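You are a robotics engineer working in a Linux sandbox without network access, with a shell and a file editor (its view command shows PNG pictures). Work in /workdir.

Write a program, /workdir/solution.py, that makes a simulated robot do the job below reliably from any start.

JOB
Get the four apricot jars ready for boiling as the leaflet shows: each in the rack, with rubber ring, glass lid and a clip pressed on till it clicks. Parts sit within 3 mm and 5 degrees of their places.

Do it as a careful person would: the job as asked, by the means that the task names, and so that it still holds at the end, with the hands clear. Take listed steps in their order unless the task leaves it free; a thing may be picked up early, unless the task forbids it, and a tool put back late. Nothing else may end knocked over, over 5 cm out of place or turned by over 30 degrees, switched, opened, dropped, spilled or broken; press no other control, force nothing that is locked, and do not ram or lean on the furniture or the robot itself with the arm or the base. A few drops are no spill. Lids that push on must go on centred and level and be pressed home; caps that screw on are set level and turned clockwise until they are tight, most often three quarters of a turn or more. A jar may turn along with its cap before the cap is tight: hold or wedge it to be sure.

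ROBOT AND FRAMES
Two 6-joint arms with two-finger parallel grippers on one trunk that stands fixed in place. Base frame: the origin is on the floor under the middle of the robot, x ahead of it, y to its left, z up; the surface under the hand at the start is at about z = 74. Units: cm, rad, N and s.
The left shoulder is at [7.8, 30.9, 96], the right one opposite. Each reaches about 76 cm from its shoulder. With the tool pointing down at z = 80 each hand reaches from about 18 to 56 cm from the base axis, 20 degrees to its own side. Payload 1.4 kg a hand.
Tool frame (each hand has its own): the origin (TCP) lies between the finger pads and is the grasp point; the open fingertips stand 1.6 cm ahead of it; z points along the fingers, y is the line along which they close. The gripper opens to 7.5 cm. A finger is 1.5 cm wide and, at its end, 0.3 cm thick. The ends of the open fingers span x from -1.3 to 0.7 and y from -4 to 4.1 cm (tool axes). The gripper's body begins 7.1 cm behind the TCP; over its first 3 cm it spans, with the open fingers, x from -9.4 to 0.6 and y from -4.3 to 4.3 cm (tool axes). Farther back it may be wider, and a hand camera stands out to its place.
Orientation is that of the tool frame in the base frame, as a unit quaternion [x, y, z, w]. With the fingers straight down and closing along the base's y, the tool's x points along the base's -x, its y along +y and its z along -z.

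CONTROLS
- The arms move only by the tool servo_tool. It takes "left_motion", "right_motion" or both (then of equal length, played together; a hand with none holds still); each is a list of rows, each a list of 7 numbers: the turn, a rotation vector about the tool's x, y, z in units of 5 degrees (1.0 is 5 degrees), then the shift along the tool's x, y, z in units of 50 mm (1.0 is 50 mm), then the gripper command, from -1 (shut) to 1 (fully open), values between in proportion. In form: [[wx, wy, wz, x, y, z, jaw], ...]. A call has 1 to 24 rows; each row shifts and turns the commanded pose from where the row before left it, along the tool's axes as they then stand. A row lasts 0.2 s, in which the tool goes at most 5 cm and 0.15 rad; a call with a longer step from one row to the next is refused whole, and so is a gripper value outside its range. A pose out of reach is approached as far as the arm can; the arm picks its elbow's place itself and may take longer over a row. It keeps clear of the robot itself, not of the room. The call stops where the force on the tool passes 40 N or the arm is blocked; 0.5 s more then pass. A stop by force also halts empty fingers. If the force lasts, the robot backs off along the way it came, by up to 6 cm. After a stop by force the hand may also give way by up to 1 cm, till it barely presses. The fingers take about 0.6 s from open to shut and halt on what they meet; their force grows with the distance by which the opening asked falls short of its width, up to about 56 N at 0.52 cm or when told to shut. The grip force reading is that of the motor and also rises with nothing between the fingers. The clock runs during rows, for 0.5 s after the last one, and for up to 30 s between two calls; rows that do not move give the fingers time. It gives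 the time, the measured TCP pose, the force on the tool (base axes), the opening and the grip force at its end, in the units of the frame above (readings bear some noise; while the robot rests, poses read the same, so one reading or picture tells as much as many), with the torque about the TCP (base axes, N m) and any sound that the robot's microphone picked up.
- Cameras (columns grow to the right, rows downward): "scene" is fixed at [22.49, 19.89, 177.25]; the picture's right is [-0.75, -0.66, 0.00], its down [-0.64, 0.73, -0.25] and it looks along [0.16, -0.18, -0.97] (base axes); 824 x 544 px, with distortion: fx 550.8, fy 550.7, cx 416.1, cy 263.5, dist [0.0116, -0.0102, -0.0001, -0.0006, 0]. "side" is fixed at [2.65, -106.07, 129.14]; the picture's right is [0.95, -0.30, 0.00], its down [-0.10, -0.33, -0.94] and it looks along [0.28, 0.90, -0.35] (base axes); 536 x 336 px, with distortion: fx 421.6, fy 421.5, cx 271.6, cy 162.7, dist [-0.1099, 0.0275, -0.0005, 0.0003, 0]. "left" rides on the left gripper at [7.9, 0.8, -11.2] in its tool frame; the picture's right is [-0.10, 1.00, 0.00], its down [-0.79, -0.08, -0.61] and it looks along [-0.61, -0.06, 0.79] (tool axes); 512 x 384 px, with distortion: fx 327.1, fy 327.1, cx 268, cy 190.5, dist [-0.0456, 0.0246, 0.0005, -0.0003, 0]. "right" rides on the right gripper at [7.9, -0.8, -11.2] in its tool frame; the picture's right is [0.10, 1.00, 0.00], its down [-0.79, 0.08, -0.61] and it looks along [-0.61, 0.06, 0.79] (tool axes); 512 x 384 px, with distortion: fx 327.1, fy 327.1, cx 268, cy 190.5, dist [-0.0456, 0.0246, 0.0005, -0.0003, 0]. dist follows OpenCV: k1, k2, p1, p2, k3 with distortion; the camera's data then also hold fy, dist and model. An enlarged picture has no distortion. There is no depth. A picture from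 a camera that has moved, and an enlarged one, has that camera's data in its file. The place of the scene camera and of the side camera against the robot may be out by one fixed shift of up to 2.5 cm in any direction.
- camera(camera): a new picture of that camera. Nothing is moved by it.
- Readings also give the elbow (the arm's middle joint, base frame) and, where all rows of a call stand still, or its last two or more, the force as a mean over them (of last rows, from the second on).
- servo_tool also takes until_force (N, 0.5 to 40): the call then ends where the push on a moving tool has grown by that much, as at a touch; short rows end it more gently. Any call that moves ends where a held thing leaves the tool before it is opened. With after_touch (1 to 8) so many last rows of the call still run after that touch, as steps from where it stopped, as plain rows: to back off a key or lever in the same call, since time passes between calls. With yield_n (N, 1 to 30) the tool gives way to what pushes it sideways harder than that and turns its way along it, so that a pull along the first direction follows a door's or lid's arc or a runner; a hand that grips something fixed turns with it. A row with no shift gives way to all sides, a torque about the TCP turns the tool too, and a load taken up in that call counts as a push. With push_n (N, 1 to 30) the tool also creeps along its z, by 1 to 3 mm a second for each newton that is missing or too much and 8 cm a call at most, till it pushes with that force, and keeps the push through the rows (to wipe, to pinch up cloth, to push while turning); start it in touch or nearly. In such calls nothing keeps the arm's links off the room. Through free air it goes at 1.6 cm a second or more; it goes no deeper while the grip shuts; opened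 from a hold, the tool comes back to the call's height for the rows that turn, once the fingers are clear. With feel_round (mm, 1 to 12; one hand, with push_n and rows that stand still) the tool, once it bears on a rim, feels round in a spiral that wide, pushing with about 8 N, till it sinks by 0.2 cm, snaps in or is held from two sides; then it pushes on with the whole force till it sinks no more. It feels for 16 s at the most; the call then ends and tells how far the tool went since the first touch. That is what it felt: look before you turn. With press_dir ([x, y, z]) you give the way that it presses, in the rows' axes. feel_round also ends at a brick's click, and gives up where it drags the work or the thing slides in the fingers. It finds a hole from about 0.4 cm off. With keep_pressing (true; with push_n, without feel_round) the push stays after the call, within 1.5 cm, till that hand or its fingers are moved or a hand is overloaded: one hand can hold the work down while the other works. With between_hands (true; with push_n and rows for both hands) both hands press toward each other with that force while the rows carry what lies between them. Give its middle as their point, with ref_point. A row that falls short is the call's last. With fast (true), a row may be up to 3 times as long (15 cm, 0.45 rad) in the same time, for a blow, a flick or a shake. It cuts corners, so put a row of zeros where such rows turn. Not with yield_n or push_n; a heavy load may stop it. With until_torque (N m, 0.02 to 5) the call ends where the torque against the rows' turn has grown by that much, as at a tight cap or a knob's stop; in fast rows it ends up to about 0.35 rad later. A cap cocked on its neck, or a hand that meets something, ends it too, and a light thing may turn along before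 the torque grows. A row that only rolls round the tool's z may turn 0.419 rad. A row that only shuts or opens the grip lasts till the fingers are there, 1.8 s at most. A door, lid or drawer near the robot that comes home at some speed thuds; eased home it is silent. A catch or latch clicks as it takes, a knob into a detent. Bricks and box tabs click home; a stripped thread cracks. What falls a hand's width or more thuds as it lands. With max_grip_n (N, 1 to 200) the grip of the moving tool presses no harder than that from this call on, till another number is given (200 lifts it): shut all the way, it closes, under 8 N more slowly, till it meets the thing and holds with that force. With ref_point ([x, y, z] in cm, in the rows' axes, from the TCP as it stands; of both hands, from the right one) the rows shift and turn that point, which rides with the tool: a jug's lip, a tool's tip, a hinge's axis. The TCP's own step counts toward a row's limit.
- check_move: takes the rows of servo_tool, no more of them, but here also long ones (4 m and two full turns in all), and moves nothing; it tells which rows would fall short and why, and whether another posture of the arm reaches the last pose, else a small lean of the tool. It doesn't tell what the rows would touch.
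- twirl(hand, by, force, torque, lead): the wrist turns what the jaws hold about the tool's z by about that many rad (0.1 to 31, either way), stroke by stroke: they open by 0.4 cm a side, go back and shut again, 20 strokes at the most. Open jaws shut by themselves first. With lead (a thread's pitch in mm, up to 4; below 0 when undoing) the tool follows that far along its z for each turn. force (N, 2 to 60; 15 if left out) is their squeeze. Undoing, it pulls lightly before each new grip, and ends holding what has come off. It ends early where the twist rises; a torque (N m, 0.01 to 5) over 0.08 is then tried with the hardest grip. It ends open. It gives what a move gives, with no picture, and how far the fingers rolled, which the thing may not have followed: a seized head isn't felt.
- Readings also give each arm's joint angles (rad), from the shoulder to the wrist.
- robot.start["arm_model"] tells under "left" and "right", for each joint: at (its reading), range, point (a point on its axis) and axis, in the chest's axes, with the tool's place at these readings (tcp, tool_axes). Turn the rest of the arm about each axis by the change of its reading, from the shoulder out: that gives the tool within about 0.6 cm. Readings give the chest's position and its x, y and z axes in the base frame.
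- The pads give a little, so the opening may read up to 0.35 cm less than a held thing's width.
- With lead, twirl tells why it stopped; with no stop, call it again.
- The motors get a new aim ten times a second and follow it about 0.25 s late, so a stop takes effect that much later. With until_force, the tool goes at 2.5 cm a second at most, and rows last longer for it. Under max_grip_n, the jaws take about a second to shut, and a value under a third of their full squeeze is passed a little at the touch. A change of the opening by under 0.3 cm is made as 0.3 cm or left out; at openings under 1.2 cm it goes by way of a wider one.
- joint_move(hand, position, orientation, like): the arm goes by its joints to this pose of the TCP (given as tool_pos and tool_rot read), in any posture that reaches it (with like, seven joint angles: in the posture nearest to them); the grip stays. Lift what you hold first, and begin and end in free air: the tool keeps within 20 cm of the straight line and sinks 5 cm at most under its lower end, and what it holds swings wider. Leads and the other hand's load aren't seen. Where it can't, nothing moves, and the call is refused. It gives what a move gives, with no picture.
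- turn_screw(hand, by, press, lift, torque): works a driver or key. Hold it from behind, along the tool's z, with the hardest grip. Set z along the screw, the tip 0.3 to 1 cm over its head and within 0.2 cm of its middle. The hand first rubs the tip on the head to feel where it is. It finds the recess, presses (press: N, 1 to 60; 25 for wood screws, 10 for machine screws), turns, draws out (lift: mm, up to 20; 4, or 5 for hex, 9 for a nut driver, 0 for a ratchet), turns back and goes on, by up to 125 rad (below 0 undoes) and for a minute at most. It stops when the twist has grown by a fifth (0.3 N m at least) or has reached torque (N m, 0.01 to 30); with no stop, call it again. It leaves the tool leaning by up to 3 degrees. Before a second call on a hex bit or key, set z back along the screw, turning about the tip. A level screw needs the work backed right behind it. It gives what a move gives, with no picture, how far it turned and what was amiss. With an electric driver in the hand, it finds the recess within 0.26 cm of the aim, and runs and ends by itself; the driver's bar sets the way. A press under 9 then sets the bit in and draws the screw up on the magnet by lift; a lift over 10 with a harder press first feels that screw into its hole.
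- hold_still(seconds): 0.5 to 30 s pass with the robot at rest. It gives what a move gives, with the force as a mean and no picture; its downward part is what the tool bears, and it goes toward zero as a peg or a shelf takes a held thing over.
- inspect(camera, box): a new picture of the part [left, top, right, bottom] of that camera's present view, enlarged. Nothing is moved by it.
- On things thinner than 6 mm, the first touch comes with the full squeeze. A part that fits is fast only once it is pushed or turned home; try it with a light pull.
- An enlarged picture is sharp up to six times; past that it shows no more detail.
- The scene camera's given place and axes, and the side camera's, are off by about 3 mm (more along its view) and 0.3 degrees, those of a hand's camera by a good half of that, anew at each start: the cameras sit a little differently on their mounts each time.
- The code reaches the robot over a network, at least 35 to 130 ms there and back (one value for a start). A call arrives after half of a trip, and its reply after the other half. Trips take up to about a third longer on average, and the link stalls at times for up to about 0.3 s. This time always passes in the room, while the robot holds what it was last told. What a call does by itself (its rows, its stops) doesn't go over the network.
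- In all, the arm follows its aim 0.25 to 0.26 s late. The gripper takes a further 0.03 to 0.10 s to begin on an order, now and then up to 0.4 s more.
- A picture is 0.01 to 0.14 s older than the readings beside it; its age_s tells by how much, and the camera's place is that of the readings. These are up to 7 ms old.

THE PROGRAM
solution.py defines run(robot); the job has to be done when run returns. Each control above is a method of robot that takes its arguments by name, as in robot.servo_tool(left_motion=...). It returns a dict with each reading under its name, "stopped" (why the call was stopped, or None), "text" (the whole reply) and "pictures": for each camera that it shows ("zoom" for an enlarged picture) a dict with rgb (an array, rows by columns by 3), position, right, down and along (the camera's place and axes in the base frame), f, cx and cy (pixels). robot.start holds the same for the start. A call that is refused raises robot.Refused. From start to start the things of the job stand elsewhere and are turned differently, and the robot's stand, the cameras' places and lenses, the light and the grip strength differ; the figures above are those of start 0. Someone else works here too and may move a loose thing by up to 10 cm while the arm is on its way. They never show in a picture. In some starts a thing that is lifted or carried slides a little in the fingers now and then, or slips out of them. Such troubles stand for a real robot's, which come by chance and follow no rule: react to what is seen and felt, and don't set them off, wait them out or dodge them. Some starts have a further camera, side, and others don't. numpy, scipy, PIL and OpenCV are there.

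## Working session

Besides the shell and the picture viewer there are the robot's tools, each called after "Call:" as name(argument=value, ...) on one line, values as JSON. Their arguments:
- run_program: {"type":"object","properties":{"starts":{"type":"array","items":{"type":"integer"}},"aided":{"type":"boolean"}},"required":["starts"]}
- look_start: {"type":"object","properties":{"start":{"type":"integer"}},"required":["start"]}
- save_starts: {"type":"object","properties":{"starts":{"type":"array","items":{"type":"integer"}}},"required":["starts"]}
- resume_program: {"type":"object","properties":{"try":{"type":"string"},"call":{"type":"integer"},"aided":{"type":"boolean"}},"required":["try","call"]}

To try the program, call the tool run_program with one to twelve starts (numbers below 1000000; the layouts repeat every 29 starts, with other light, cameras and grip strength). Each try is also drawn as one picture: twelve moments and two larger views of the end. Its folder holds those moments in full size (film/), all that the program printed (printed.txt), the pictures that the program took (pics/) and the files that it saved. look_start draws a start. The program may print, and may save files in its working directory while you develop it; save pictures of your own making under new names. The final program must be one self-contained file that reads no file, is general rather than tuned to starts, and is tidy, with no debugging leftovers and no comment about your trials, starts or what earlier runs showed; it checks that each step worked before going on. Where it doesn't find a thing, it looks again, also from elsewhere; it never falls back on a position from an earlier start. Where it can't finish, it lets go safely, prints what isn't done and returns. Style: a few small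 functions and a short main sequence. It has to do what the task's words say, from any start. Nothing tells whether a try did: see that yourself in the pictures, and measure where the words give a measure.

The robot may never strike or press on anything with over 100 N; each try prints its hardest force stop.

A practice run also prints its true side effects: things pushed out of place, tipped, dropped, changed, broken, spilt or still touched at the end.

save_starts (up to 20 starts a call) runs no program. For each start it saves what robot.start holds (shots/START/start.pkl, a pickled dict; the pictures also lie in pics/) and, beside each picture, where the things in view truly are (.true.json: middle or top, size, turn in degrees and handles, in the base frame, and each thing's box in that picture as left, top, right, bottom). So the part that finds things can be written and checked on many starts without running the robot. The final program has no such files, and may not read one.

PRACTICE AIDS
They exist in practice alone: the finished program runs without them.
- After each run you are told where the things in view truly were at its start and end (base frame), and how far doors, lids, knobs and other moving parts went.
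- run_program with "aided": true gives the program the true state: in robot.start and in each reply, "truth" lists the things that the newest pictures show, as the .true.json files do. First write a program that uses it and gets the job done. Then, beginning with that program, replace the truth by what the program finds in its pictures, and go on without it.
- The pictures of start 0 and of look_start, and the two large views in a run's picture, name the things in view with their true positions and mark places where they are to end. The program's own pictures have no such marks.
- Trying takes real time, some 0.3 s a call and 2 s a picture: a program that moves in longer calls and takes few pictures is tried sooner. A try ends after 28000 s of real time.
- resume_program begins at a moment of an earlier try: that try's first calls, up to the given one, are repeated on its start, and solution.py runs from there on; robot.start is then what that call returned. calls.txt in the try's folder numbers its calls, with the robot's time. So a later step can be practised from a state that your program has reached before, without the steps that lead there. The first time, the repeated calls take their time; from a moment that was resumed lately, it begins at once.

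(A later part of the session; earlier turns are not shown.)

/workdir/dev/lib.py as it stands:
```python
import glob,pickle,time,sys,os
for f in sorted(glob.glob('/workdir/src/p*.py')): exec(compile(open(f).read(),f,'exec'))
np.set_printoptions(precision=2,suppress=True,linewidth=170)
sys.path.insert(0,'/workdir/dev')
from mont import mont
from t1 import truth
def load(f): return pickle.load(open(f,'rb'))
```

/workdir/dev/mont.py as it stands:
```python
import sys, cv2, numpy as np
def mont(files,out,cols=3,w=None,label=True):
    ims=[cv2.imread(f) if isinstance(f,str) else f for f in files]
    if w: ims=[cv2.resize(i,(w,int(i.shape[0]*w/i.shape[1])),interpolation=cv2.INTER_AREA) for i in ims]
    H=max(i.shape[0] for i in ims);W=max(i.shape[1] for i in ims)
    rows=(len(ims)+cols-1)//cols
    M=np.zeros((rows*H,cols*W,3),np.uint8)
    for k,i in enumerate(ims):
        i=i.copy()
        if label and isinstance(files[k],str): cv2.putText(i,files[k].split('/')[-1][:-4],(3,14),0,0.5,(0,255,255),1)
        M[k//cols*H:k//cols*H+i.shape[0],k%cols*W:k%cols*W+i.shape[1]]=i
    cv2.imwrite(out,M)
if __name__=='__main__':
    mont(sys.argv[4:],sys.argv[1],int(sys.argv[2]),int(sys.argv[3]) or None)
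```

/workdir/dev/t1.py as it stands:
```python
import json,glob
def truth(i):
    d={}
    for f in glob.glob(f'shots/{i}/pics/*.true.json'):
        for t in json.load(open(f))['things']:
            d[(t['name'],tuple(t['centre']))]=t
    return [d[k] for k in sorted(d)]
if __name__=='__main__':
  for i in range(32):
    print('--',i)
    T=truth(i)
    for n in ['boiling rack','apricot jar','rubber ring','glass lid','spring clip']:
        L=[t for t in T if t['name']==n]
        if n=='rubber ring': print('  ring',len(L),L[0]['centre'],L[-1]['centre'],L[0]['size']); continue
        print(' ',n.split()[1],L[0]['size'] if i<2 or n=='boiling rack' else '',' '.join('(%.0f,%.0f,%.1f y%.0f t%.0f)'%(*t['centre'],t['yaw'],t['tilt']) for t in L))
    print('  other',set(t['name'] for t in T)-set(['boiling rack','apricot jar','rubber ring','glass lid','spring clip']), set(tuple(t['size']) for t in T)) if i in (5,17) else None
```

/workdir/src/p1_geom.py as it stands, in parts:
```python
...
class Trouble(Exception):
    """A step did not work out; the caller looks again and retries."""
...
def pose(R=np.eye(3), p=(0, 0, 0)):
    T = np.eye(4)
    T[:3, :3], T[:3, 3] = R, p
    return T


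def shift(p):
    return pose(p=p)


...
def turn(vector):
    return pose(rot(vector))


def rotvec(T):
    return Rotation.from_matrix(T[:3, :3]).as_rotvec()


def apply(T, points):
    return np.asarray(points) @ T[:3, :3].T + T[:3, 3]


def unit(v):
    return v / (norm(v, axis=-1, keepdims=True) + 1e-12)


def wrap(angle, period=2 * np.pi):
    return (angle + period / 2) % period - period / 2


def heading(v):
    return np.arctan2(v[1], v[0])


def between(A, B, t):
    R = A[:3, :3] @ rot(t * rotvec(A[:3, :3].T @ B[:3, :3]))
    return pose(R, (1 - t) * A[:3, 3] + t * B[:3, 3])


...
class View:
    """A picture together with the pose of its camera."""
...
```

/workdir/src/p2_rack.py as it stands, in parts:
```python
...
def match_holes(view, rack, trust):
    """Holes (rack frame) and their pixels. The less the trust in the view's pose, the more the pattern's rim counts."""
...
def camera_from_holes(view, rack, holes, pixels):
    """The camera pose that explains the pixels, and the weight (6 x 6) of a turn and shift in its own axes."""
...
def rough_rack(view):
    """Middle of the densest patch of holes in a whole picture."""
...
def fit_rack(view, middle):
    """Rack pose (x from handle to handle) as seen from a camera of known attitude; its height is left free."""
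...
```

```bash
cd /workdir; cat > src/p3_arm.py <<'E'


# ---------------------------------------------------------------- the arms

SHOULDER_OUT, UPPER_ARM, FOREARM, WRIST = 2.0, 26.4, np.array([-6.0, 0, 24.5]), 7.4
HAND = np.array([4.4, 0, 16.63])
LOWEST = np.array([-2.4, -1.45, 0.45, -1.47, -1.47, -2.0])
HIGHEST = np.array([2.4, 1.98, 2.95, 1.47, 1.47, 2.0])
FRICTION = np.array([0.004, 0.021, 0.017, 0.013, 0.013, 0.012])
OPEN = 7.5
# Expected size of the errors: joint zeros, sag, backlash, place of the arm, turn and shift of the hand.
ERROR_SIZE = np.r_[[0.02, 0.04, 0.04, 0.05, 0.05, 0.05], [0.01] * 5, [0.002] * 6, [1.5, 1.5, 0.7], [0.01] * 3, [0.15] * 3]


def forward(u, base):
    R = rot(Z * u[0])
    p = base + R @ X * SHOULDER_OUT
    for angle, link in zip(u[1:4], (Z * UPPER_ARM, FOREARM, Z * WRIST)):
        R = R @ rot(Y * angle)
        p = p + R @ link
    R = R @ rot(X * u[4]) @ rot(Z * u[5])
    return pose(R, p + R @ HAND)


def inverse(T, base):
    """Joint angles for a tool pose, or None if it is too far."""
    w = T[:3, 3] - T[:3, :3] @ HAND - base
    swing = heading(w)
    R = rot(-Z * swing) @ T[:3, :3]
    pitch = np.arctan2(R[0, 2], R[2, 2]) % (2 * np.pi)
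    r, z = np.hypot(*w[:2]) - SHOULDER_OUT - WRIST * np.sin(pitch), w[2] - WRIST * np.cos(pitch)
    fore = norm(FOREARM)
    bend = (r * r + z * z - UPPER_ARM ** 2 - fore ** 2) / (2 * UPPER_ARM * fore)
    if abs(bend) > 1:
        return None
    shoulder = np.arctan2(r, z) - np.arctan2(fore * np.sqrt(1 - bend ** 2), UPPER_ARM + fore * bend)
    elbow = np.arccos(bend) - np.arctan2(FOREARM[0], FOREARM[2])
    return np.array([swing, shoulder, elbow, pitch - shoulder - elbow,
                     -np.arcsin(np.clip(R[1, 2], -1, 1)), np.arctan2(R[1, 0], R[1, 1])])


def bending(u, slack, error):
    """How far the links stand from the motors' angles."""
    upper, fore, hand = np.sin(np.cumsum(u[1:4]) - [0, 0.24, 0])
    sideways = np.sin(u[4]) * np.cos(u[1:4].sum())
    sag = error[6:11]
    return (error[:6] + error[11:17] * slack
            + [0, sag[0] * (upper - 0.5) + sag[1] * (fore - 1), sag[2] * (fore - 1), sag[3] * hand, sag[4] * sideways, 0])


class Arm:
    """One arm. Its poses are true poses in the room, not the motors' readings."""

    def __init__(self, robot, side):
        self.robot, self.side = robot, side
        self.base = np.array(robot.start["chest position"]) + robot.start["arm_model"][side]["point"][0]
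        self.base[2] = robot.start["chest position"][2]
        self.error = np.zeros(len(ERROR_SIZE))
        self.sightings = []
        self.play, self.slack = np.zeros(6), np.zeros(6)
        self.asked = OPEN
        self.take(robot.start)
        self.command = self.read
        self.wide = View(robot.start["pictures"][side])
        self.mount = inv(self.read) @ self.wide.given

    def take(self, reply):
        self.reply = reply
        self.read = pose(Rotation.from_quat(reply[self.side + "_tool_rot"]).as_matrix(), reply[self.side + "_tool_pos"])
        self.u = inverse(self.read, self.base)
        if self.u is None:
            sign = 1 if self.side == "right" else -1
            angles = np.delete(reply[self.side + "_joint angles"], 2) - np.eye(6)[4] * np.pi / 2
            self.u = angles * [sign, 1, 1, 1, sign, sign]
        self.width = reply[self.side + "_width"]

    def model(self, u, slack, error):
        return forward(u + bending(u, slack, error), self.base + error[17:20]) @ pose(rot(error[20:23]), error[23:26])

    @property
    def T(self):
        return self.model(self.u, self.slack, self.error)

    def solve(self, T, margin=0.0):
        """Motor angles that put the tool at T, or None."""
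        error = self.error
        u = inverse(T @ inv(pose(rot(error[20:23]), error[23:26])), self.base + error[17:20])
        if u is None:
            return None
        u = u - bending(u - error[:6], self.slack, error)
        return u if (u > LOWEST + margin).all() and (u < HIGHEST - margin).all() else None

    def learn(self, camera, weight):
        """Refit the arm's errors to one more sighting of its camera's true pose."""
        spread = inv(weight) + np.diag([0.0015] * 3 + [0.06] * 3) ** 2
        self.sightings.append((self.u, self.slack, inv(camera), np.linalg.cholesky(inv(spread)).T))

        def errors(error):
            gaps = [(root, seen @ self.model(u, slack, error) @ self.mount) for u, slack, seen, root in self.sightings]
            return np.concatenate([error / ERROR_SIZE] + [
                root @ np.r_[cv2.Rodrigues(gap[:3, :3])[0].ravel(), gap[:3, 3]] for root, gap in gaps])

        self.error = least_squares(errors, self.error, x_scale=ERROR_SIZE, max_nfev=6).x

    def look(self, points=None):
        """A picture from the hand's camera, enlarged on the given points."""
        self.wide.T = self.T @ self.mount
        if points is None:
            return View(self.robot.camera(camera=self.side)["pictures"][self.side], self.wide.T)
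        return View(self.robot.inspect(camera=self.side, box=self.wide.box(points))["pictures"]["zoom"], self.wide.T)

    def line(self, start, goal, speed):
        """Joint angles along a straight line that starts and ends gently."""
        A, B = forward(start, self.base), forward(goal, self.base)
        spin = (goal[0] - goal[5]) - (start[0] - start[5])
        spin += wrap(heading(B[:3, 1]) - heading(A[:3, 1]) - spin) if abs(A[2, 1]) + abs(B[2, 1]) < 0.7 else 0
        level = pose(rot(-Z * spin) @ B[:3, :3], B[:3, 3])
        length = max(norm(B[:3, 3] - A[:3, 3]), 36 * np.hypot(spin, norm(rotvec(inv(A) @ level))))
        count = int(1.3 * length / speed) + 2
        steps = np.arange(1, count + 1) / count
        steps -= 0.8 * np.sin(2 * np.pi * steps) / (2 * np.pi) * min(1.0, 4 / count + 0.3)
        path = []
        for t in steps:
            T = between(A, level, t)
            path.append(inverse(pose(rot(Z * spin * t) @ T[:3, :3], T[:3, 3]), self.base))
        if any(u is None or (u < np.minimum(LOWEST, start) - 0.04).any() or (u > np.maximum(HIGHEST, start) + 0.04).any()
               for u in path):
            return [start + t * (goal - start) for t in steps]
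        return path

    def send(self, poses, **options):
        """Lead the commanded pose through poses; returns why the robot stopped, if it did."""
        jaw = 2 * self.asked / OPEN - 1
        rows = []
        for goal in poses:
            start, step = self.command, inv(self.command) @ goal
            parts = int(max(norm(step[:3, 3]) / 4.8, norm(rotvec(step)) / 0.145)) + 1
            for k in range(parts):
                T = between(start, goal, (k + 1) / parts)
                step, self.command = inv(self.command) @ T, T
                rows.append([float(v) for v in (*rotvec(step) / (5 * DEG), *step[:3, 3] / 5, jaw)])
        for k in range(0, len(rows), 24):
            self.take(self.robot.servo_tool(**{self.side + "_motion": rows[k:k + 24]}, **options))
            if self.reply["stopped"]:
                self.command, self.play = self.read, np.zeros(6)
                return self.reply["stopped"]
        return None

    def follow(self, path, **options):
        """Run along joint angles, adding to each command what the joint's friction takes away."""
        origin, start = inverse(self.command, self.base), self.u
        if origin is None or np.abs(origin - self.u - self.play).max() > 0.12:
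            origin = self.u + self.play
            self.command = forward(origin, self.base)
        bias, play, slack, moved, poses = origin - self.u - self.play, self.play, self.slack, self.u, []
        for u in path:
            due = np.abs(u - moved) > 0.0007
            play = np.where(due, np.sign(u - moved) * FRICTION, play)
            slack = np.clip(slack + due * (u - moved) / 0.002, -1, 1)
            moved = np.where(due, u, moved)
            command = moved + play + bias
            command[2] = max(command[2], 0.3)
            poses.append(forward(command, self.base))
        stopped = self.send(poses + poses[-1:], **options)
        if not stopped:
            self.play = play
        self.slack = np.where(np.abs(self.u - start) > 0.001, slack, self.slack)
        return stopped

    def go(self, *goals, speed=3.5, **options):
        """Move in straight lines through the goals (speed in cm a row)."""
        path = [self.u]
        for T in goals:
            u = self.solve(T, -0.04)
            if u is None:
                raise Trouble("the %s hand cannot reach %s" % (self.side, T[:3, 3].round(1)))
            path += self.line(path[-1], u, speed)
        return self.follow(path[1:], **options)

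    def nudge(self, T, point=(0, 0, 0), **options):
        """A small correction: wrist joints that are nearly right stay put, the others place the point."""
        goal = self.solve(T, -0.04)
        if goal is None:
            raise Trouble("the %s hand cannot reach %s" % (self.side, T[:3, 3].round(1)))
        step = goal - self.u
        slack = np.where(np.abs(step) > 0.001, np.sign(step), self.slack)

        def place(u):
            return apply(self.model(u, slack, self.error), point)

        J = np.array([place(self.u + e) - place(self.u) for e in np.eye(6) * 1e-4]).T / 1e-4
        free = np.r_[[True] * 3, np.abs(step[3:]) > 0.012]
        step *= free
        miss = apply(T, point) - place(self.u + step)
        free[3] |= self.u[2] < 0.7
        weights = np.array([1, 1, 1, 0.3, 0.01, 0.01]) * free
        step += weights * np.linalg.lstsq(np.r_[J * weights, np.eye(6)], np.r_[miss, np.zeros(6)], rcond=None)[0]
        count = int(norm(apply(T, point) - apply(self.T, point)) / 0.5) + 2
        return self.follow([self.u + step * t for t in np.arange(1, count + 1) / count], **options)

    def miss(self, T, point=(0, 0, 0)):
        return apply(T, point) - apply(self.T, point)

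    def settle(self, T, point=(0, 0, 0), within=0.1, tries=4):
        for _ in range(tries):
            if norm(self.miss(T, point)) < within and norm(rotvec(inv(T) @ self.T)) < 1.5 * DEG:
                break
            if self.nudge(T, point):
                raise Trouble("the %s hand ran into something" % self.side)

    def jaws(self, width, force=200, rows=1):
        self.asked = float(np.clip(width, 0, OPEN))
        self.send([self.command] * rows, max_grip_n=force)

    def resync(self):
        """In free air: command the present pose outright, so that the command is known again."""
        self.take(self.robot.joint_move(hand=self.side, position=self.command[:3, 3].tolist(),
                                        orientation=Rotation.from_matrix(self.command[:3, :3]).as_quat().tolist()))
E
cat > solution.py <<'E'
import sys; sys.path.insert(0,'/workdir/dev')
from lib import *
def run(robot):
    A={s:Arm(robot,s) for s in ('left','right')}
    for s,a in A.items():
        g=1 if s=='left' else -1
        a.resync(); a.go(aim(g*0.9,0.4,[26,58*g,98]))
    wide=View(robot.camera(camera='scene')['pictures']['scene']); m=rough_rack(wide)
    cube=np.array(list(itertools.product((-1,1),(-1,1),(0,0.3))))
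    v=View(robot.inspect(camera='scene',box=wide.box(m+cube*12))['pictures']['zoom'])
    rack=fit_rack(v,m); dz=PLATE-rack[2,3]; rack[2,3]=PLATE; print(rack[:3,3],dz)
    rng=np.random.default_rng(1); out={'rack':rack,'wide':wide.picture,'dz':dz,'truth':robot.start['truth'],'obs':[]}
    for s,a in A.items():
        for k in range(14):
            for _ in range(100000):
                lean=rng.uniform(-0.2,0.2) if k==0 else rng.uniform(-0.5,0.7); h=heading(rack[:3,3]-a.base)
                R=aim(h+rng.uniform(-1.6,1.6)*(k>0),lean)@turn(X*rng.uniform(-0.5,0.5)*(k>0))
                C=R@a.mount; d=C[:3,:3]@unit(np.array([0,-0.3,1.]))
                p=rack[:3,3]+np.r_[rng.uniform(-4,4,2),0]-d*rng.uniform(22,40)-C[:3,3]
                T=shift(p)@R
                if a.solve(T,0.05) is not None and 90<p[2]<106 and p[0]<rack[0,3]+2 and p[0]>24 and (T@a.mount)[2,3]>90 and d[2]<-0.5: break
            else: continue
            a.go(T); errs=[norm(a.miss(T))]
            for j in range(3):
                if j: T=shift(rng.uniform(-1,1,3)*(2 if j==1 else 0.4))@T; errs=[]
                if a.solve(T) is None: break
                for _ in range(3):
                    a.nudge(T); errs.append(norm(a.miss(T)))
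                    if errs[-1]<0.07: break
                v=a.look(); mt=match_holes(v,rack,0.2 if k==0 else 3)
                if mt is None: print(s,k,'none'); break
                C,W=camera_from_holes(v,rack,*mt); g=inv(a.T)@C@inv(a.mount)
                print(s,k,j,a.u,np.array(errs),len(mt[0]),(C@inv(a.mount))[:3,3]-a.T[:3,3],rotvec(g)/DEG,flush=True)
                out['obs'].append((s,a.u,a.slack,C,W,a.mount,len(mt[0])))
                if len(mt[0])>25 and j<2: a.learn(C,W)
        print(a.error[:17]/DEG,a.error[17:20],a.error[20:23]/DEG,a.error[23:])
        g=1 if s=='left' else -1; a.go(aim(g*0.9,0.4,[26,58*g,98]))
    pickle.dump(out,open('data.pkl','wb'))
E
```

```text
(no output)
```

Call:
run_program(starts=[0,16,27], aided=true)

```text
start 0: the program ran to its end; ended at 516 s after 371 calls; force stops 0; side effects: none; picture: runs/006_start0/film.png
truly, at the start (base frame, cm): boiling rack middle [45.1, 9.7, 76.4], turned -94.0 degrees; apricot jar middle [28.8, 28.7, 79.0], turned -90.0 degrees; rubber ring middle [28.7, 38.5, 75.9], turned -90.0 degrees; glass lid middle [25.5, -6.9, 75.1], turned -57.0 degrees; apricot jar middle [36.6, 28.7, 79.0], turned -90.0 degrees; rubber ring middle [36.5, 38.5, 75.9], turned -90.0 degrees; glass lid middle [36.6, -10.5, 75.4], turned -90.0 degrees; apricot jar middle [44.6, 30.6, 79.0], turned 167.0 degrees; rubber ring middle [44.3, 38.5, 75.9], turned -90.0 degrees; glass lid middle [44.4, -10.5, 75.4], turned -90.0 degrees; apricot jar middle [60.2, 29.8, 76.8], turned -85.0 degrees; rubber ring middle [52.1, 38.5, 75.9], turned -90.0 degrees; glass lid middle [66.7, -13.1, 74.6], turned -11.0 degrees; spring clip middle [49.9, -28.2, 75.4], turned 46.0 degrees; spring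 clip middle [37.4, -24.8, 75.6], turned 56.0 degrees; spring clip middle [29.2, -21.0, 75.6], turned -46.0 degrees
truly, at the end (base frame, cm): boiling rack middle [45.1, 9.7, 76.4], turned -94.0 degrees; apricot jar middle [28.8, 28.7, 79.0], turned -90.0 degrees; rubber ring middle [28.7, 38.5, 75.9], turned -90.0 degrees; glass lid middle [25.5, -6.9, 75.1], turned -57.0 degrees; apricot jar middle [36.6, 28.7, 79.0], turned -90.0 degrees; rubber ring middle [36.5, 38.5, 75.9], turned -90.0 degrees; glass lid middle [36.6, -10.5, 75.4], turned -90.0 degrees; apricot jar middle [44.6, 30.6, 79.0], turned 167.0 degrees; rubber ring middle [44.3, 38.5, 75.9], turned -90.0 degrees; glass lid middle [44.4, -10.5, 75.4], turned -90.0 degrees; apricot jar middle [60.2, 29.8, 76.8], turned -85.0 degrees; rubber ring middle [52.1, 38.5, 75.9], turned -90.0 degrees; glass lid middle [66.7, -13.1, 74.6], turned -11.0 degrees; spring clip middle [49.9, -28.2, 75.4], turned 46.0 degrees; spring clip middle [37.4, -24.8, 75.6], turned 56.0 degrees; spring clip middle [29.2, -21.0, 75.6], turned -46.0 degrees
 0.16]
right 6 2 [1.15 0.95 0.77 1.24 0.53 0.97] [0.87 0.89 0.79] 93 [0.   0.04 0.  ] [-0.06  0.01  0.11]
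right 7 0 [ 0.67  0.87  0.85  1.12 -0.19  0.74] [1.06 0.6  0.43 0.94] 95 [-0.01 -0.   -0.01] [ 0.08 -0.13  0.12]
right 7 1 [ 0.66  0.92  0.72  1.14 -0.19  0.74] [1.12 1.13 1.05] 73 [-0.15  0.1   0.11] [ 0.04  0.02 -0.29]
right 7 2 [ 0.67  0.94  0.67  1.17 -0.19  0.73] [0.71 1.07 1.34] 75 [-0.07 -0.02 -0.01] [ 0.08 -0.15 -0.01]
right 8 0 [0.87 0.43 1.57 0.66 0.1  0.61] [1.56 0.23 0.21 0.22] 102 [ 0.03 -0.09  0.04] [-0.07 -0.05  0.12]
right 8 1 [0.91 0.49 1.54 0.62 0.11 0.65] [0.44 0.17 0.17] 102 [-0.05 -0.06  0.01] [-0.14  0.02 -0.09]
right 8 2 [0.9  0.49 1.55 0.62 0.11 0.65] [0.27 0.17 0.16] 99 [-0.06 -0.02 -0.02] [-0.01 -0.01 -0.02]
right 9 0 [ 0.75  0.48  1.24  1.05 -0.02  0.13] [0.56 0.05] 106 [0.07 0.1  0.03] [ 0.05 -0.12 -0.04]
right 9 1 [ 0.77  0.54  1.13  1.09 -0.02  0.15] [0.43 0.13 0.2 ] 98 [0.1  0.   0.03] [ 0.04 -0.14 -0.01]
right 9 2 [ 0.77  0.55  1.12  1.08 -0.03  0.15] [0.07] 97 [ 0.1  -0.01  0.01] [0.1  0.04 0.07]
right 10 0 [ 0.67  0.5   1.2   1.14 -0.18 -1.22] [0.93 0.45 0.46 0.36] 112 [0.09 0.07 0.09] [-0.11  0.1   0.  ]
right 10 1 [ 0.68  0.52  1.24  1.08 -0.18 -1.2 ] [0.4  0.26 0.28] 107 [0.01 0.05 0.01] [-0.04  0.01  0.08]
right 10 2 [ 0.68  0.5   1.26  1.08 -0.18 -1.2 ] [0.13 0.13 0.07] 108 [0.03 0.   0.17] [ 0.01 -0.1  -0.01]
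right 11 0 [1.08 0.63 1.29 0.93 0.35 1.19] [0.61 0.08 0.19 0.32] 103 [ 0.02 -0.06 -0.1 ] [0.04 0.19 0.01]
right 11 1 [1.13 0.65 1.23 0.99 0.37 1.25] [0.37 0.23 0.22] 103 [ 0.06 -0.05  0.02] [0.1  0.05 0.07]
right 11 2 [1.12 0.63 1.28 0.95 0.37 1.23] [0.75 0.4  0.4 ] 103 [-0.01  0.   -0.02] [ 0.03 -0.03 -0.09]
right 12 0 [ 1.    0.36  1.62  0.75  0.32 -0.73] [0.31 0.22 0.09 0.08] 114 [-0.07 -0.   -0.06] [-0.07 -0.06 -0.02]
right 12 1 [ 0.97  0.34  1.71  0.69  0.32 -0.76] [0.45 0.36 0.17] 110 [-0.08  0.03 -0.05] [-0.   -0.1  -0.02]
right 12 2 [ 0.96  0.32  1.71  0.68  0.32 -0.77] [0.13 0.09 0.14] 111 [-0.09  0.06 -0.05] [-0.08  0.03 -0.06]
right 13 0 [0.83 0.49 1.48 0.66 0.04 1.32] [0.92 0.29 0.27 0.27] 104 [-0.05 -0.02  0.02] [-0.06  0.02 -0.04]
right 13 1 [0.78 0.5  1.54 0.6  0.01 1.28] [0.3  0.35 0.4 ] 89 [-0.03 -0.04  0.02] [ 0.   -0.06 -0.03]
right 13 2 [0.79 0.49 1.53 0.6  0.01 1.28] [0.26 0.22 0.15] 88 [-0.   -0.11 -0.01] [-0.   -0.01 -0.02]
[ 1.02 -0.05 -0.67  4.45  3.45 -0.21  0.4   0.15 -0.08  0.15  0.11 -0.15 -0.08 -0.01 -0.   -0.08 -0.06] [-0.36  1.36 -0.45] [-0.13 -0.07 -0.17] [-0.19  0.15  0.06]

start 16: the program ran to its end; ended at 481 s after 366 calls; force stops 0; side effects: none; picture: runs/006_start16/film.png
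truly, at the start (base frame, cm): boiling rack middle [43.1, 13.8, 76.4], turned -86.0 degrees; apricot jar middle [28.8, 33.7, 79.0], turned -90.0 degrees; rubber ring middle [28.8, 43.5, 75.9], turned -90.0 degrees; glass lid middle [28.5, -5.8, 75.4], turned -89.0 degrees; apricot jar middle [36.6, 33.7, 79.0], turned -90.0 degrees; rubber ring middle [36.6, 43.5, 75.9], turned -90.0 degrees; glass lid middle [36.3, -5.7, 75.4], turned -89.0 degrees; apricot jar middle [44.4, 33.7, 79.0], turned -90.0 degrees; rubber ring middle [44.4, 43.5, 75.9], turned -90.0 degrees; glass lid middle [43.9, -3.5, 75.4], turned -177.0 degrees; apricot jar middle [52.2, 33.7, 79.0], turned -90.0 degrees; rubber ring middle [52.2, 43.5, 75.9], turned -90.0 degrees; glass lid middle [54.1, -7.5, 75.4], turned -104.0 degrees; spring clip middle [35.2, -24.6, 74.8], turned -179.0 degrees; spring clip middle [45.9, -13.1, 75.6], turned 43.0 degrees; spring clip middle [32.0, -13.4, 75.6], turned 86.0 degrees
truly, at the end (base frame, cm): boiling rack middle [43.1, 13.8, 76.4], turned -86.0 degrees; apricot jar middle [28.8, 33.7, 79.0], turned -90.0 degrees; rubber ring middle [28.8, 43.5, 75.9], turned -90.0 degrees; glass lid middle [28.5, -5.8, 75.4], turned -89.0 degrees; apricot jar middle [36.6, 33.7, 79.0], turned -90.0 degrees; rubber ring middle [36.6, 43.5, 75.9], turned -90.0 degrees; glass lid middle [36.3, -5.7, 75.4], turned -89.0 degrees; apricot jar middle [44.4, 33.7, 79.0], turned -90.0 degrees; rubber ring middle [44.4, 43.5, 75.9], turned -90.0 degrees; glass lid middle [43.9, -3.5, 75.4], turned -177.0 degrees; apricot jar middle [52.2, 33.7, 79.0], turned -90.0 degrees; rubber ring middle [52.2, 43.5, 75.9], turned -90.0 degrees; glass lid middle [54.1, -7.5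, 75.4], turned -104.0 degrees; spring clip middle [35.2, -24.6, 74.8], turned -179.0 degrees; spring clip middle [45.9, -13.1, 75.6], turned 43.0 degrees; spring clip middle [32.0, -13.4, 75.6], turned 86.0 degrees
.46  0.84  0.95  1.2  -0.53 -0.04] [0.07 0.21 0.14 0.12] 73 [0.08 0.05 0.23] [-0.08 -0.09 -0.01]
right 6 1 [ 0.48  0.79  0.95  1.23 -0.53 -0.  ] [0.76 0.17 0.18] 79 [ 0.05 -0.02  0.12] [-0.14 -0.03  0.13]
right 6 2 [ 0.48  0.8   0.92  1.24 -0.53 -0.  ] [0.11 0.16 0.52] 76 [0.04 0.   0.16] [-0.07 -0.06  0.22]
right 7 0 [1.23 0.93 0.71 1.34 0.53 1.6 ] [0.27 0.11 1.16 0.34] 88 [-0.04 -0.1  -0.41] [ 0.08  0.02 -0.06]
right 7 1 [1.2  0.87 0.84 1.26 0.53 1.55] [0.41 0.21 0.18] 88 [-0.04 -0.06 -0.23] [-0.04  0.01  0.02]
right 7 2 [1.19 0.9  0.78 1.3  0.52 1.54] [0.72 0.21 0.26] 96 [-0.03 -0.11 -0.21] [ 0.17  0.12 -0.02]
right 8 0 [ 0.77  0.59  1.25  0.88 -0.21 -1.53] [0.48 0.1  0.59 0.18] 95 [-0.01  0.05  0.18] [ 0.27  0.3  -0.14]
right 8 1 [ 0.76  0.52  1.44  0.77 -0.22 -1.56] [0.18 0.48 0.47] 94 [-0.03 -0.03  0.01] [-0.1   0.27 -0.12]
right 8 2 [ 0.76  0.54  1.43  0.77 -0.23 -1.56] [0.65 0.22 0.29] 101 [-0.07  0.05  0.04] [ 0.07  0.09 -0.16]
right 9 0 [1.22 0.85 0.8  1.39 0.47 1.61] [0.48 0.13 0.78 0.52] 95 [-0.14 -0.01 -0.28] [ 0.08  0.01 -0.  ]
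right 10 0 [ 0.87  0.04  2.02  0.56 -0.08  0.33] [0.33 0.31 0.41 0.14] 50 [-0.09  0.01 -0.23] [-0.1   0.19 -0.29]
right 10 1 [ 0.79  0.07  2.08  0.47 -0.11  0.27] [0.36 0.34 0.58] 43 [ 0.07 -0.07 -0.05] [-0.1  -0.06 -0.18]
right 10 2 [ 0.81  0.04  2.09  0.47 -0.11  0.29] [0.59 0.33 0.23] 47 [ 0.03 -0.03 -0.06] [-0.01 -0.02 -0.22]
right 11 0 [1.   0.52 1.49 0.71 0.31 0.08] [0.41 0.14 0.07 0.27] 91 [-0.02 -0.04 -0.15] [-0.02  0.04 -0.09]
right 11 1 [1.01 0.43 1.6  0.71 0.31 0.1 ] [0.44 0.29 0.12] 90 [-0.01 -0.05 -0.17] [-0.07 -0.03 -0.03]
right 11 2 [1.02 0.42 1.6  0.71 0.31 0.1 ] [0.15 0.06] 87 [ 0.   -0.05 -0.13] [ 0.01  0.03 -0.06]
right 12 0 [1.01 0.83 1.   1.11 0.36 0.02] [0.65 0.38 1.04 0.9 ] 104 [ 0.01 -0.06 -0.14] [0.06 0.06 0.15]
right 12 1 [1.01 0.73 1.16 1.02 0.36 0.02] [0.71 0.19 0.32] 97 [ 0.06 -0.06 -0.07] [-0.03  0.04  0.25]
right 12 2 [0.99 0.72 1.18 1.   0.36 0.01] [0.33 0.15 0.1 ] 97 [-0.01  0.01 -0.12] [ 0.01 -0.04  0.  ]
right 13 0 [ 0.6   0.85  1.06  0.93 -0.48  1.17] [1.23 0.41 0.76 0.4 ] 103 [0.09 0.01 0.11] [0.04 0.1  0.06]
right 13 1 [ 0.63  1.    0.88  0.96 -0.49  1.17] [0.19 0.15 0.77] 96 [ 0.15 -0.03  0.19] [-0.03 -0.02  0.06]
right 13 2 [ 0.62  0.97  0.91  0.94 -0.49  1.17] [0.57 0.69 0.19] 100 [0.07 0.03 0.19] [ 0.04 -0.01  0.04]
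[ 0.75 -0.2   0.24 -1.4   2.82 -1.65  0.46 -0.52 -0.32  0.5  -0.07 -0.15 -0.08 -0.03 -0.05 -0.1  -0.05] [ 0.48 -0.07 -0.2 ] [ 0.04 -0.14 -0.27] [ 0.38  0.18 -0.22]

start 27: the program ran to its end; ended at 485 s after 366 calls; force stops 0; side effects: none; picture: runs/006_start27/film.png
truly, at the start (base frame, cm): boiling rack middle [39.0, 13.3, 76.4], turned -95.0 degrees; apricot jar middle [23.8, 33.7, 79.0], turned -90.0 degrees; rubber ring middle [23.8, 43.5, 75.9], turned -90.0 degrees; glass lid middle [20.9, -0.8, 75.1], turned -47.0 degrees; apricot jar middle [31.6, 33.7, 79.0], turned -90.0 degrees; rubber ring middle [31.6, 43.5, 75.9], turned -90.0 degrees; glass lid middle [31.6, -5.5, 75.4], turned -90.0 degrees; apricot jar middle [39.4, 33.7, 79.0], turned -90.0 degrees; rubber ring middle [39.4, 43.5, 75.9], turned -90.0 degrees; glass lid middle [39.4, -5.5, 75.4], turned -90.0 degrees; apricot jar middle [47.2, 33.7, 79.0], turned -90.0 degrees; rubber ring middle [47.2, 43.5, 75.9], turned -90.0 degrees; glass lid middle [54.7, -5.7, 74.6], turned -171.0 degrees; spring clip middle [44.2, -17.7, 75.6], turned -101.0 degrees; spring clip middle [32.2, -20.1, 75.6], turned 99.0 degrees; spring clip middle [37.3, -21.7, 75.4], turned 71.0 degrees
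truly, at the end (base frame, cm): boiling rack middle [39.0, 13.3, 76.4], turned -95.0 degrees; apricot jar middle [23.8, 33.7, 79.0], turned -90.0 degrees; rubber ring middle [23.8, 43.5, 75.9], turned -90.0 degrees; glass lid middle [20.9, -0.8, 75.1], turned -47.0 degrees; apricot jar middle [31.6, 33.7, 79.0], turned -90.0 degrees; rubber ring middle [31.6, 43.5, 75.9], turned -90.0 degrees; glass lid middle [31.6, -5.5, 75.4], turned -90.0 degrees; apricot jar middle [39.4, 33.7, 79.0], turned -90.0 degrees; rubber ring middle [39.4, 43.5, 75.9], turned -90.0 degrees; glass lid middle [39.4, -5.5, 75.4], turned -90.0 degrees; apricot jar middle [47.2, 33.7, 79.0], turned -90.0 degrees; rubber ring middle [47.2, 43.5, 75.9], turned -90.0 degrees; glass lid middle [54.7, -5.7, 74.6], turned -171.0 degrees; spring clip middle [44.2, -17.7, 75.6], turned -101.0 degrees; spring clip middle [32.2, -20.1, 75.6], turned 99.0 degrees; spring clip middle [37.3, -21.7, 75.4], turned 71.0 degrees
0.36 -1.08] [0.19 0.29 0.12] 101 [ 0.05  0.05 -0.05] [ 0.08  0.02 -0.05]
right 7 0 [1.23 0.47 1.54 0.89 0.51 0.43] [0.78 0.24 0.18 0.14] 107 [ 0.06 -0.12 -0.12] [-0.21  0.14 -0.05]
right 7 1 [1.22 0.49 1.53 0.89 0.51 0.43] [0.51 0.07] 106 [ 0.04 -0.12 -0.09] [-0.1   0.02  0.11]
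right 7 2 [1.22 0.47 1.56 0.86 0.51 0.41] [0.34 0.1  0.09] 106 [ 0.07 -0.   -0.05] [ 0.04 -0.09  0.09]
right 8 0 [ 1.12  0.69  1.1   1.19  0.22 -0.39] [0.52 0.09 0.25 0.4 ] 111 [-0.    0.04 -0.04] [0.16 0.12 0.05]
right 8 1 [ 1.17  0.74  0.98  1.27  0.22 -0.33] [0.67 0.05] 98 [ 0.02 -0.   -0.04] [0.06 0.09 0.09]
right 8 2 [ 1.17  0.73  1.    1.25  0.22 -0.33] [0.19 0.41 0.12] 100 [ 0.   -0.02 -0.08] [-0.01  0.18  0.06]
right 9 0 [ 1.08  0.69  0.97  1.26  0.26 -0.3 ] [0.27 0.27 0.42 0.2 ] 105 [-0.01  0.03  0.06] [-0.06 -0.17  0.04]
right 9 1 [ 1.12  0.64  1.12  1.16  0.26 -0.27] [0.96 0.22 0.11] 107 [ 0.01 -0.01  0.01] [ 0.   -0.01 -0.02]
right 9 2 [ 1.12  0.62  1.14  1.16  0.25 -0.27] [0.12 0.12 0.1 ] 106 [-0.05  0.05 -0.05] [ 0.04  0.14 -0.04]
right 10 0 [ 1.07  0.77  1.04  1.12  0.13 -0.34] [0.64 0.48 0.1  0.18] 103 [0.03 0.04 0.02] [ 0.01  0.09 -0.01]
right 10 1 [ 1.1   0.84  0.97  1.12  0.13 -0.3 ] [0.19 0.21 0.07] 88 [0.08 0.01 0.06] [ 0.13 -0.    0.1 ]
right 10 2 [ 1.09  0.84  0.97  1.13  0.13 -0.3 ] [0.54 0.33 0.29] 87 [ 0.02  0.02 -0.  ] [0.12 0.04 0.05]
right 11 0 [0.92 0.36 1.59 0.82 0.12 1.06] [0.31 0.24 0.14 0.12] 93 [-0.03 -0.01 -0.01] [ 0.11 -0.05  0.01]
right 11 1 [0.96 0.33 1.61 0.85 0.12 1.09] [0.14 0.12 0.12] 101 [-0.08 -0.02 -0.01] [-0.03 -0.06  0.01]
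right 11 2 [0.97 0.33 1.63 0.83 0.12 1.09] [0.23 0.15 0.1 ] 102 [-0.02 -0.03 -0.02] [ 0.01 -0.07  0.02]
right 12 0 [ 0.71  0.21  1.93  0.53 -0.28  0.67] [0.5  0.11 0.05] 103 [ 0.09 -0.01  0.07] [ 0.04 -0.04 -0.05]
right 12 1 [ 0.72  0.17  1.96  0.56 -0.28  0.66] [0.22 0.2  0.18] 105 [ 0.02 -0.02  0.03] [ 0.02 -0.09 -0.13]
right 12 2 [ 0.71  0.16  1.95  0.56 -0.28  0.66] [0.24 0.13 0.14] 106 [ 0.02 -0.02  0.05] [-0.02 -0.02 -0.1 ]
right 13 0 [ 0.97  0.28  1.81  0.52  0.05 -0.27] [0.5  0.11 0.12 0.23] 91 [-0.   -0.04 -0.02] [-0.2   0.09 -0.08]
right 13 1 [ 0.96  0.26  1.89  0.46  0.05 -0.27] [0.32 0.11 0.08] 97 [ 0.02 -0.02 -0.04] [-0.09  0.01 -0.02]
right 13 2 [ 0.96  0.26  1.91  0.44  0.06 -0.27] [0.09 0.08 0.08] 96 [ 0.01  0.01 -0.03] [-0.17  0.1  -0.12]
[ 0.38  0.34 -0.16 -0.97  1.48  0.94  0.33  0.28  0.3   0.26  0.03 -0.16 -0.03  0.02 -0.01 -0.06 -0.04] [-1.82 -1.39  0.04] [-0.21 -0.15 -0.14] [-0.07  0.16 -0.02]
```

```bash
cd /workdir; cat > solution.py <<'E'
import sys; sys.path.insert(0,'/workdir/dev')
from lib import *
def run(robot):
    a=Arm(robot,'left'); a.resync(); a.go(aim(0.2,0.3,[48,42,95])); a.resync()
    log=[]; u0=inverse(a.command,a.base); S=np.array([0.4,1,-1,0.7,0.7,0.7])
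    def do(tag,us):
        a.send([forward(u,a.base) for u in us]); log.append((tag,us[-1]-u0,a.u-u0,a.reply['left_contact_force'],a.reply['left_ft_torque']))
    x=0
    for k in range(20): x+=0.004; do('up',[u0+S*x])
    for k in range(26): x-=0.004; do('down',[u0+S*x])
    for k in range(3): do('still',[u0+S*x]*3)
    for k in range(8): do('ramp',[u0+S*(x+0.02*(j+1)/5) for j in range(5)]); x+=0.02
    rng=np.random.default_rng(0)
    for amp in (1.0,1.4):
      for n,hold in((20,1),(10,2)):
        for k in range(5):
            c=u0+rng.uniform(-0.03,0.03,6)
            do('dith%.1f_%d'%(amp,n),[c+FRICTION*np.sign(S)*(-1)**j*amp*(1.6-1.1*j/n) for j in range(n) for _ in range(hold)]+[c,c])
    pickle.dump(log,open('data.pkl','wb'))
E
cat > dev/last.sh <<'E'
ls -d /workdir/runs/*_start$1 | tail -1
E
```

```text
(no output)
```

Call:
run_program(starts=[16], aided=true)

```text
start 16: the program ran to its end; ended at 159 s after 80 calls; force stops 0; side effects: none; picture: runs/007_start16/film.png
truly, at the start (base frame, cm): boiling rack middle [43.1, 13.8, 76.4], turned -86.0 degrees; apricot jar middle [28.8, 33.7, 79.0], turned -90.0 degrees; rubber ring middle [28.8, 43.5, 75.9], turned -90.0 degrees; glass lid middle [28.5, -5.8, 75.4], turned -89.0 degrees; apricot jar middle [36.6, 33.7, 79.0], turned -90.0 degrees; rubber ring middle [36.6, 43.5, 75.9], turned -90.0 degrees; glass lid middle [36.3, -5.7, 75.4], turned -89.0 degrees; apricot jar middle [44.4, 33.7, 79.0], turned -90.0 degrees; rubber ring middle [44.4, 43.5, 75.9], turned -90.0 degrees; glass lid middle [43.9, -3.5, 75.4], turned -177.0 degrees; apricot jar middle [52.2, 33.7, 79.0], turned -90.0 degrees; rubber ring middle [52.2, 43.5, 75.9], turned -90.0 degrees;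 glass lid middle [54.1, -7.5, 75.4], turned -104.0 degrees; spring clip middle [35.2, -24.6, 74.8], turned -179.0 degrees; spring clip middle [45.9, -13.1, 75.6], turned 43.0 degrees; spring clip middle [32.0, -13.4, 75.6], turned 86.0 degrees
truly, at the end (base frame, cm): boiling rack middle [43.1, 13.8, 76.4], turned -86.0 degrees; apricot jar middle [28.8, 33.7, 79.0], turned -90.0 degrees; rubber ring middle [28.8, 43.5, 75.9], turned -90.0 degrees; glass lid middle [28.5, -5.8, 75.4], turned -89.0 degrees; apricot jar middle [36.6, 33.7, 79.0], turned -90.0 degrees; rubber ring middle [36.6, 43.5, 75.9], turned -90.0 degrees; glass lid middle [36.3, -5.7, 75.4], turned -89.0 degrees; apricot jar middle [44.4, 33.7, 79.0], turned -90.0 degrees; rubber ring middle [44.4, 43.5, 75.9], turned -90.0 degrees; glass lid middle [43.9, -3.5, 75.4], turned -177.0 degrees; apricot jar middle [52.2, 33.7, 79.0], turned -90.0 degrees; rubber ring middle [52.2, 43.5, 75.9], turned -90.0 degrees; glass lid middle [54.1, -7.5, 75.4], turned -104.0 degrees; spring clip middle [35.2, -24.6, 74.8], turned -179.0 degrees; spring clip middle [45.9, -13.1, 75.6], turned 43.0 degrees; spring clip middle [32.0, -13.4, 75.6], turned 86.0 degrees
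```

```bash
cd /workdir; python3 - <<'E'
import sys; sys.path.insert(0,'dev')
from lib import *
import matplotlib
E
python3 - <<'E'
import sys; sys.path.insert(0,'/workdir/dev')
from lib import *
L=load(sorted(glob.glob('/workdir/runs/*_start16/data.pkl'))[-1])
pu=L[0][2]
for tag,c,u,f,t in L:
    print('%-10s'%tag,' '.join('%5.1f'%v for v in (u-pu)*1000),'| e',' '.join('%4.0f'%v for v in (c-u)*1000)); pu=u
E
```

```text
up           0.0   0.0   0.0   0.0   0.0   0.0 | e    6   14   -7   -9   13   16
up           1.2  -0.6   1.5  -2.5   3.6   6.7 | e    6   19  -12   -4   13   12
up           0.7   0.4  -0.6   0.6   2.5   2.3 | e    7   22  -15   -2   13   13
up           0.4   0.7  -0.7  -0.0   0.1   0.4 | e    8   26  -19    1   16   15
up           2.0  10.2  -5.5   1.9   2.8  -2.3 | e    8   19  -17    2   16   20
up           2.4   0.5   0.8  -0.8   3.5   7.9 | e    7   23  -22    5   15   15
up           0.5   0.8  -1.7   0.9   0.4   2.5 | e    8   26  -24    7   17   15
up           2.4   2.2  -1.1  -0.3   4.3  -0.3 | e    7   28  -27   10   16   18
up           2.5   2.6   0.4   0.5   7.1   7.8 | e    7   29  -32   13   11   13
up           0.4   5.4  -4.0  -1.3   0.1   0.4 | e    8   28  -32   17   14   16
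up           1.6   2.0  -3.5   1.6   0.5   1.6 | e    8   30  -32   18   16   17
up          -0.1   7.3  -3.9   0.6   0.1   6.0 | e    9   27  -32   20   19   14
up           0.7  -1.8   3.0  -2.3   4.8   2.0 | e   10   32  -39   25   17   15
up           3.9  21.6 -32.1  17.5   3.2  -0.2 | e    8   15  -11   10   17   18
up           0.6   2.4  -4.0   8.3   2.9   0.4 | e    9   16  -11    5   17   20
up           1.2  -2.7   4.3  -4.5   5.9   6.3 | e    9   23  -19   12   14   17
up           0.6  -0.0   0.4  -0.3   0.5   2.6 | e   10   27  -24   15   16   17
up           3.0   6.1  -3.3   3.8   1.5   3.2 | e    9   25  -25   14   17   16
up           4.8   5.9  -8.6   4.8   9.6   7.6 | e    6   23  -20   12   11   12
up           1.8   5.3  -5.3   4.4   1.6   1.7 | e    6   22  -19   11   12   13
down        -0.9  -0.5  -0.3  -1.7  -1.8  -0.8 | e    5   18  -14   10   11   11
down        -0.1   0.5  -1.6   1.1  -0.0  -0.1 | e    3   14   -9    6    8    8
down        -0.9   1.4  -4.3   2.8  -0.2  -0.9 | e    3    8   -1    0    5    6
down        -0.8  -1.3   1.5  -2.1   0.5   1.1 | e    2    6    2   -1    2    2
down         0.2   2.0  -3.4   3.8   1.6   0.1 | e    0   -0    9   -7   -2   -1
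down        -0.8   0.5  -0.7   0.2  -0.2  -0.8 | e   -1   -5   14  -10   -5   -3
down        -0.1  -0.6   1.0  -0.4  -0.0  -0.1 | e   -2   -8   17  -13   -8   -6
down        -2.0  -3.0   5.9  -3.6  -2.5  -1.7 | e   -2   -9   15  -12   -8   -7
down         0.1  -0.5   0.7  -0.3   0.0   0.1 | e   -3  -13   18  -14  -11   -9
down         0.0  -0.0   0.4  -0.4   0.0   0.0 | e   -5  -17   22  -17  -14  -12
down        -2.2   3.1   4.2  -0.5  -6.1  -1.1 | e   -4  -24   22  -19  -10  -14
down         0.2  -1.4   7.9  -6.4   0.1   0.2 | e   -6  -26   18  -15  -13  -17
down        -0.1  -0.4  16.9 -10.5  -2.1  -5.5 | e   -8  -30    5   -8  -14  -14
down        -2.3  -2.3  -0.1  -0.8  -4.3  -4.1 | e   -7  -32    9  -10  -12  -13
down         0.0  -0.0  -0.8   0.8   0.0   0.0 | e   -9  -36   14  -13  -15  -16
down        -3.3  -6.5   4.6  -5.3  -5.2  -0.8 | e   -7  -33   13  -11  -13  -18
down        -0.4   1.5  -5.7   5.3  -4.7  -1.8 | e   -8  -39   23  -19  -11  -19
down        -1.3 -17.0  23.1 -10.5  -2.0  -5.1 | e   -8  -26    4  -11  -12  -16
down        -0.0  -1.1   1.6  -2.7   0.4  -0.3 | e  -10  -29    6  -11  -15  -19
down        -5.9   0.8  -1.8   1.4 -10.3  -8.3 | e   -6  -33   12  -16   -7  -13
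down        -0.2  -0.1   0.2  -0.1  -0.1  -0.2 | e   -7  -37   16  -18  -10  -16
down        -0.9  -6.7   0.1  -4.9  -5.0  -6.8 | e   -8  -35   20  -16   -8  -12
down        -0.5  -1.3   4.4  -3.1  -0.1  -0.5 | e   -9  -37   19  -16  -11  -14
down        -0.2  -2.3  -0.2   0.5   0.6   1.7 | e  -10  -39   24  -19  -14  -19
down        -2.0   1.0  -1.8   2.6  -1.2  -3.8 | e  -10  -44   29  -24  -16  -18
down        -2.7 -17.2  16.2 -10.3  -5.7  -8.3 | e   -9  -31   17  -17  -13  -12
still       -0.3  -2.7   4.7  -6.2  -1.3  -0.2 | e   -9  -28   13  -11  -11  -12
still       -0.2  -0.1   0.2  -0.1  -0.1  -0.2 | e   -8  -28   12  -11  -11  -12
still       -0.2  -0.6   0.9  -0.3  -0.0  -0.1 | e   -8  -27   11  -10  -11  -12
ramp         1.1   0.1   1.8  -1.5   2.3   0.7 | e   -1   -7  -10    5    1    2
ramp         5.5   0.3   1.8  -1.2   5.5   4.7 | e    1   12  -32   20    9   11
ramp         2.3   7.9 -29.6  21.1   8.1   9.1 | e    7   24  -23   13   15   16
ramp         7.8  25.6 -23.2  13.1  14.9  16.5 | e    7   19  -19   14   14   13
ramp         7.4  25.0 -28.9  19.4  14.2  14.2 | e    8   14  -10    9   14   13
ramp         4.1  12.2 -11.2   9.7   9.8   9.4 | e   12   22  -19   13   18   18
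ramp         9.4  21.6 -22.6  13.2  16.5  11.9 | e   10   20  -17   14   16   20
ramp         9.0  16.4 -16.3  14.4  14.2  16.3 | e    9   23  -20   14   15   18
dith1.0_20 -34.1 -115.2  88.6 -107.0 -53.3 -43.8 | e   -3  -11   -1   -4   -8   -9
dith1.0_20   0.1   8.0  32.7  43.9  -1.5 -54.7 | e   -5    8   -3    8   -6   -9
dith1.0_20   5.6  -7.7   1.8 -31.1  -0.1  14.0 | e    5  -26    6   -7   -3    9
dith1.0_20 -27.6  -2.0 -31.1 -11.9  -9.5   6.6 | e   -1   -0   -5    2   -5    9
dith1.0_20  14.5   3.5  46.9  56.0  -3.1   2.9 | e    4   -6    7   -3   -1    6
dith1.0_10   8.2   3.8 -34.6 -22.1  -8.3  -8.7 | e   -0  -10  -11    4   -3   -5
dith1.0_10  -7.5  23.3  40.7 -20.7   0.6  -2.0 | e   -5   -3   -3    3   -0   -3
dith1.0_10  -0.5 -32.7 -43.5  35.1 -21.0  13.6 | e    2   -3    8   -0   -0    2
dith1.0_10 -28.1  41.8  34.2 -42.2  38.3 -32.5 | e   -1  -15   -3    3    1    0
dith1.0_10  13.1 -60.3 -16.7  33.8 -37.7   0.9 | e    1    4   -6    2   -0   -1
dith1.4_20   2.8   6.4 -27.4 -13.8   3.5  29.8 | e    3    1   -1    3    0    6
dith1.4_20  -6.6  39.7  24.1 -29.9  17.8  15.8 | e   -3    6   -8    5    2    6
dith1.4_20   6.7   9.8   7.1  18.4   0.9   3.8 | e    5   -3   -7    5    1    6
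dith1.4_20  30.1 -19.5  18.3   2.6  -2.7  -3.8 | e    5  -14  -10    7   -2   -2
dith1.4_20 -19.7   2.1  -3.5  26.6 -18.3  -0.4 | e   -7    1   -9    7   -9   -5
dith1.4_10  22.4  23.2 -37.0  -6.0  45.0   5.6 | e    1   -8  -14    9   -2    3
dith1.4_10 -44.2  -3.6  41.0   3.9 -31.8 -42.5 | e   -1   -5   -3    2    0    2
dith1.4_10  39.6   3.4 -37.5 -15.8  -0.1  42.2 | e   -2  -11   -3    1   -2    1
dith1.4_10 -50.3 -15.3  21.8 -32.5  13.4 -55.4 | e    3   -7   -4    3    1    2
dith1.4_10  47.3  -8.2  17.9   6.6   9.6   6.1 | e   -1  -12   -3   -1   -1   -1Traceback (most recent call last):
  File "<stdin>", line 3, in <module>
ModuleNotFoundError: No module named 'matplotlib'
```

```bash
cd /workdir; cat > dev/f2.py <<'E'
from lib import *
L=load(sorted(glob.glob('/workdir/runs/*_start16/data.pkl'))[-1])
base=np.array([6,30,96.]); u0=inverse(aim(0.2,0.3,[48,42,95]),base); print(u0)
def jac(u):
    T=forward(u,base); return np.array([np.r_[(forward(u+e,base)-T)[:3,3]/100,rotvec(forward(u+e,base)@inv(T))] for e in np.eye(6)*1e-5]).T/1e-5
E_=np.array([c-u for _,c,u,f,t in L]); tau=np.array([jac(u0+u).T@np.r_[f,t] for _,c,u,f,t in L])
for j in range(6):
    k,b=np.polyfit(E_[:,j],tau[:,j],1); print(j,'%.1f %.3f resid %.3f'%(k,b,np.std(tau[:,j]-k*E_[:,j]-b)))
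d=load('runs/005_start0/data.pkl')
for side in('left','right'):
  base=np.array([6,30 if side=='left' else -30,96.]);E_=[];tau=[]
  for tag,cmd,r in d['log'][side]:
    if tag!='hold': continue
    T=pose(Rotation.from_quat(r[side+'_tool_rot']).as_matrix(),r[side+'_tool_pos']); u=inverse(T,base)
    E_.append(inverse(cmd,base)-u); tau.append(jac(u).T@np.r_[r[side+'_contact_force'],r[side+'_ft_torque']])
  E_=np.array(E_);tau=np.array(tau)
  print(side,[np.polyfit(E_[:,j],tau[:,j],1) for j in range(6)])
E
python3 dev/f2.py
```

```text
[0.28 0.54 1.25 1.06 0.02 0.08]
0 -16.3 -0.029 resid 0.204
1 16.4 0.126 resid 0.309
2 -56.0 -0.094 resid 0.544
3 63.2 0.077 resid 0.435
4 2.4 0.009 resid 0.076
5 -4.2 -0.003 resid 0.032
left [array([-17.16,  -0.01]), array([16.04,  0.08]), array([-55.4 ,  -0.15]), array([27.34,  0.16]), array([-0.09,  0.  ]), array([-4.12, -0.01])]
right [array([-38.14,   0.02]), array([10.69,  0.46]), array([-19.87,   0.2 ]), array([34.93,  0.15]), array([1.  , 0.01]), array([-0.95, -0.02])]
```

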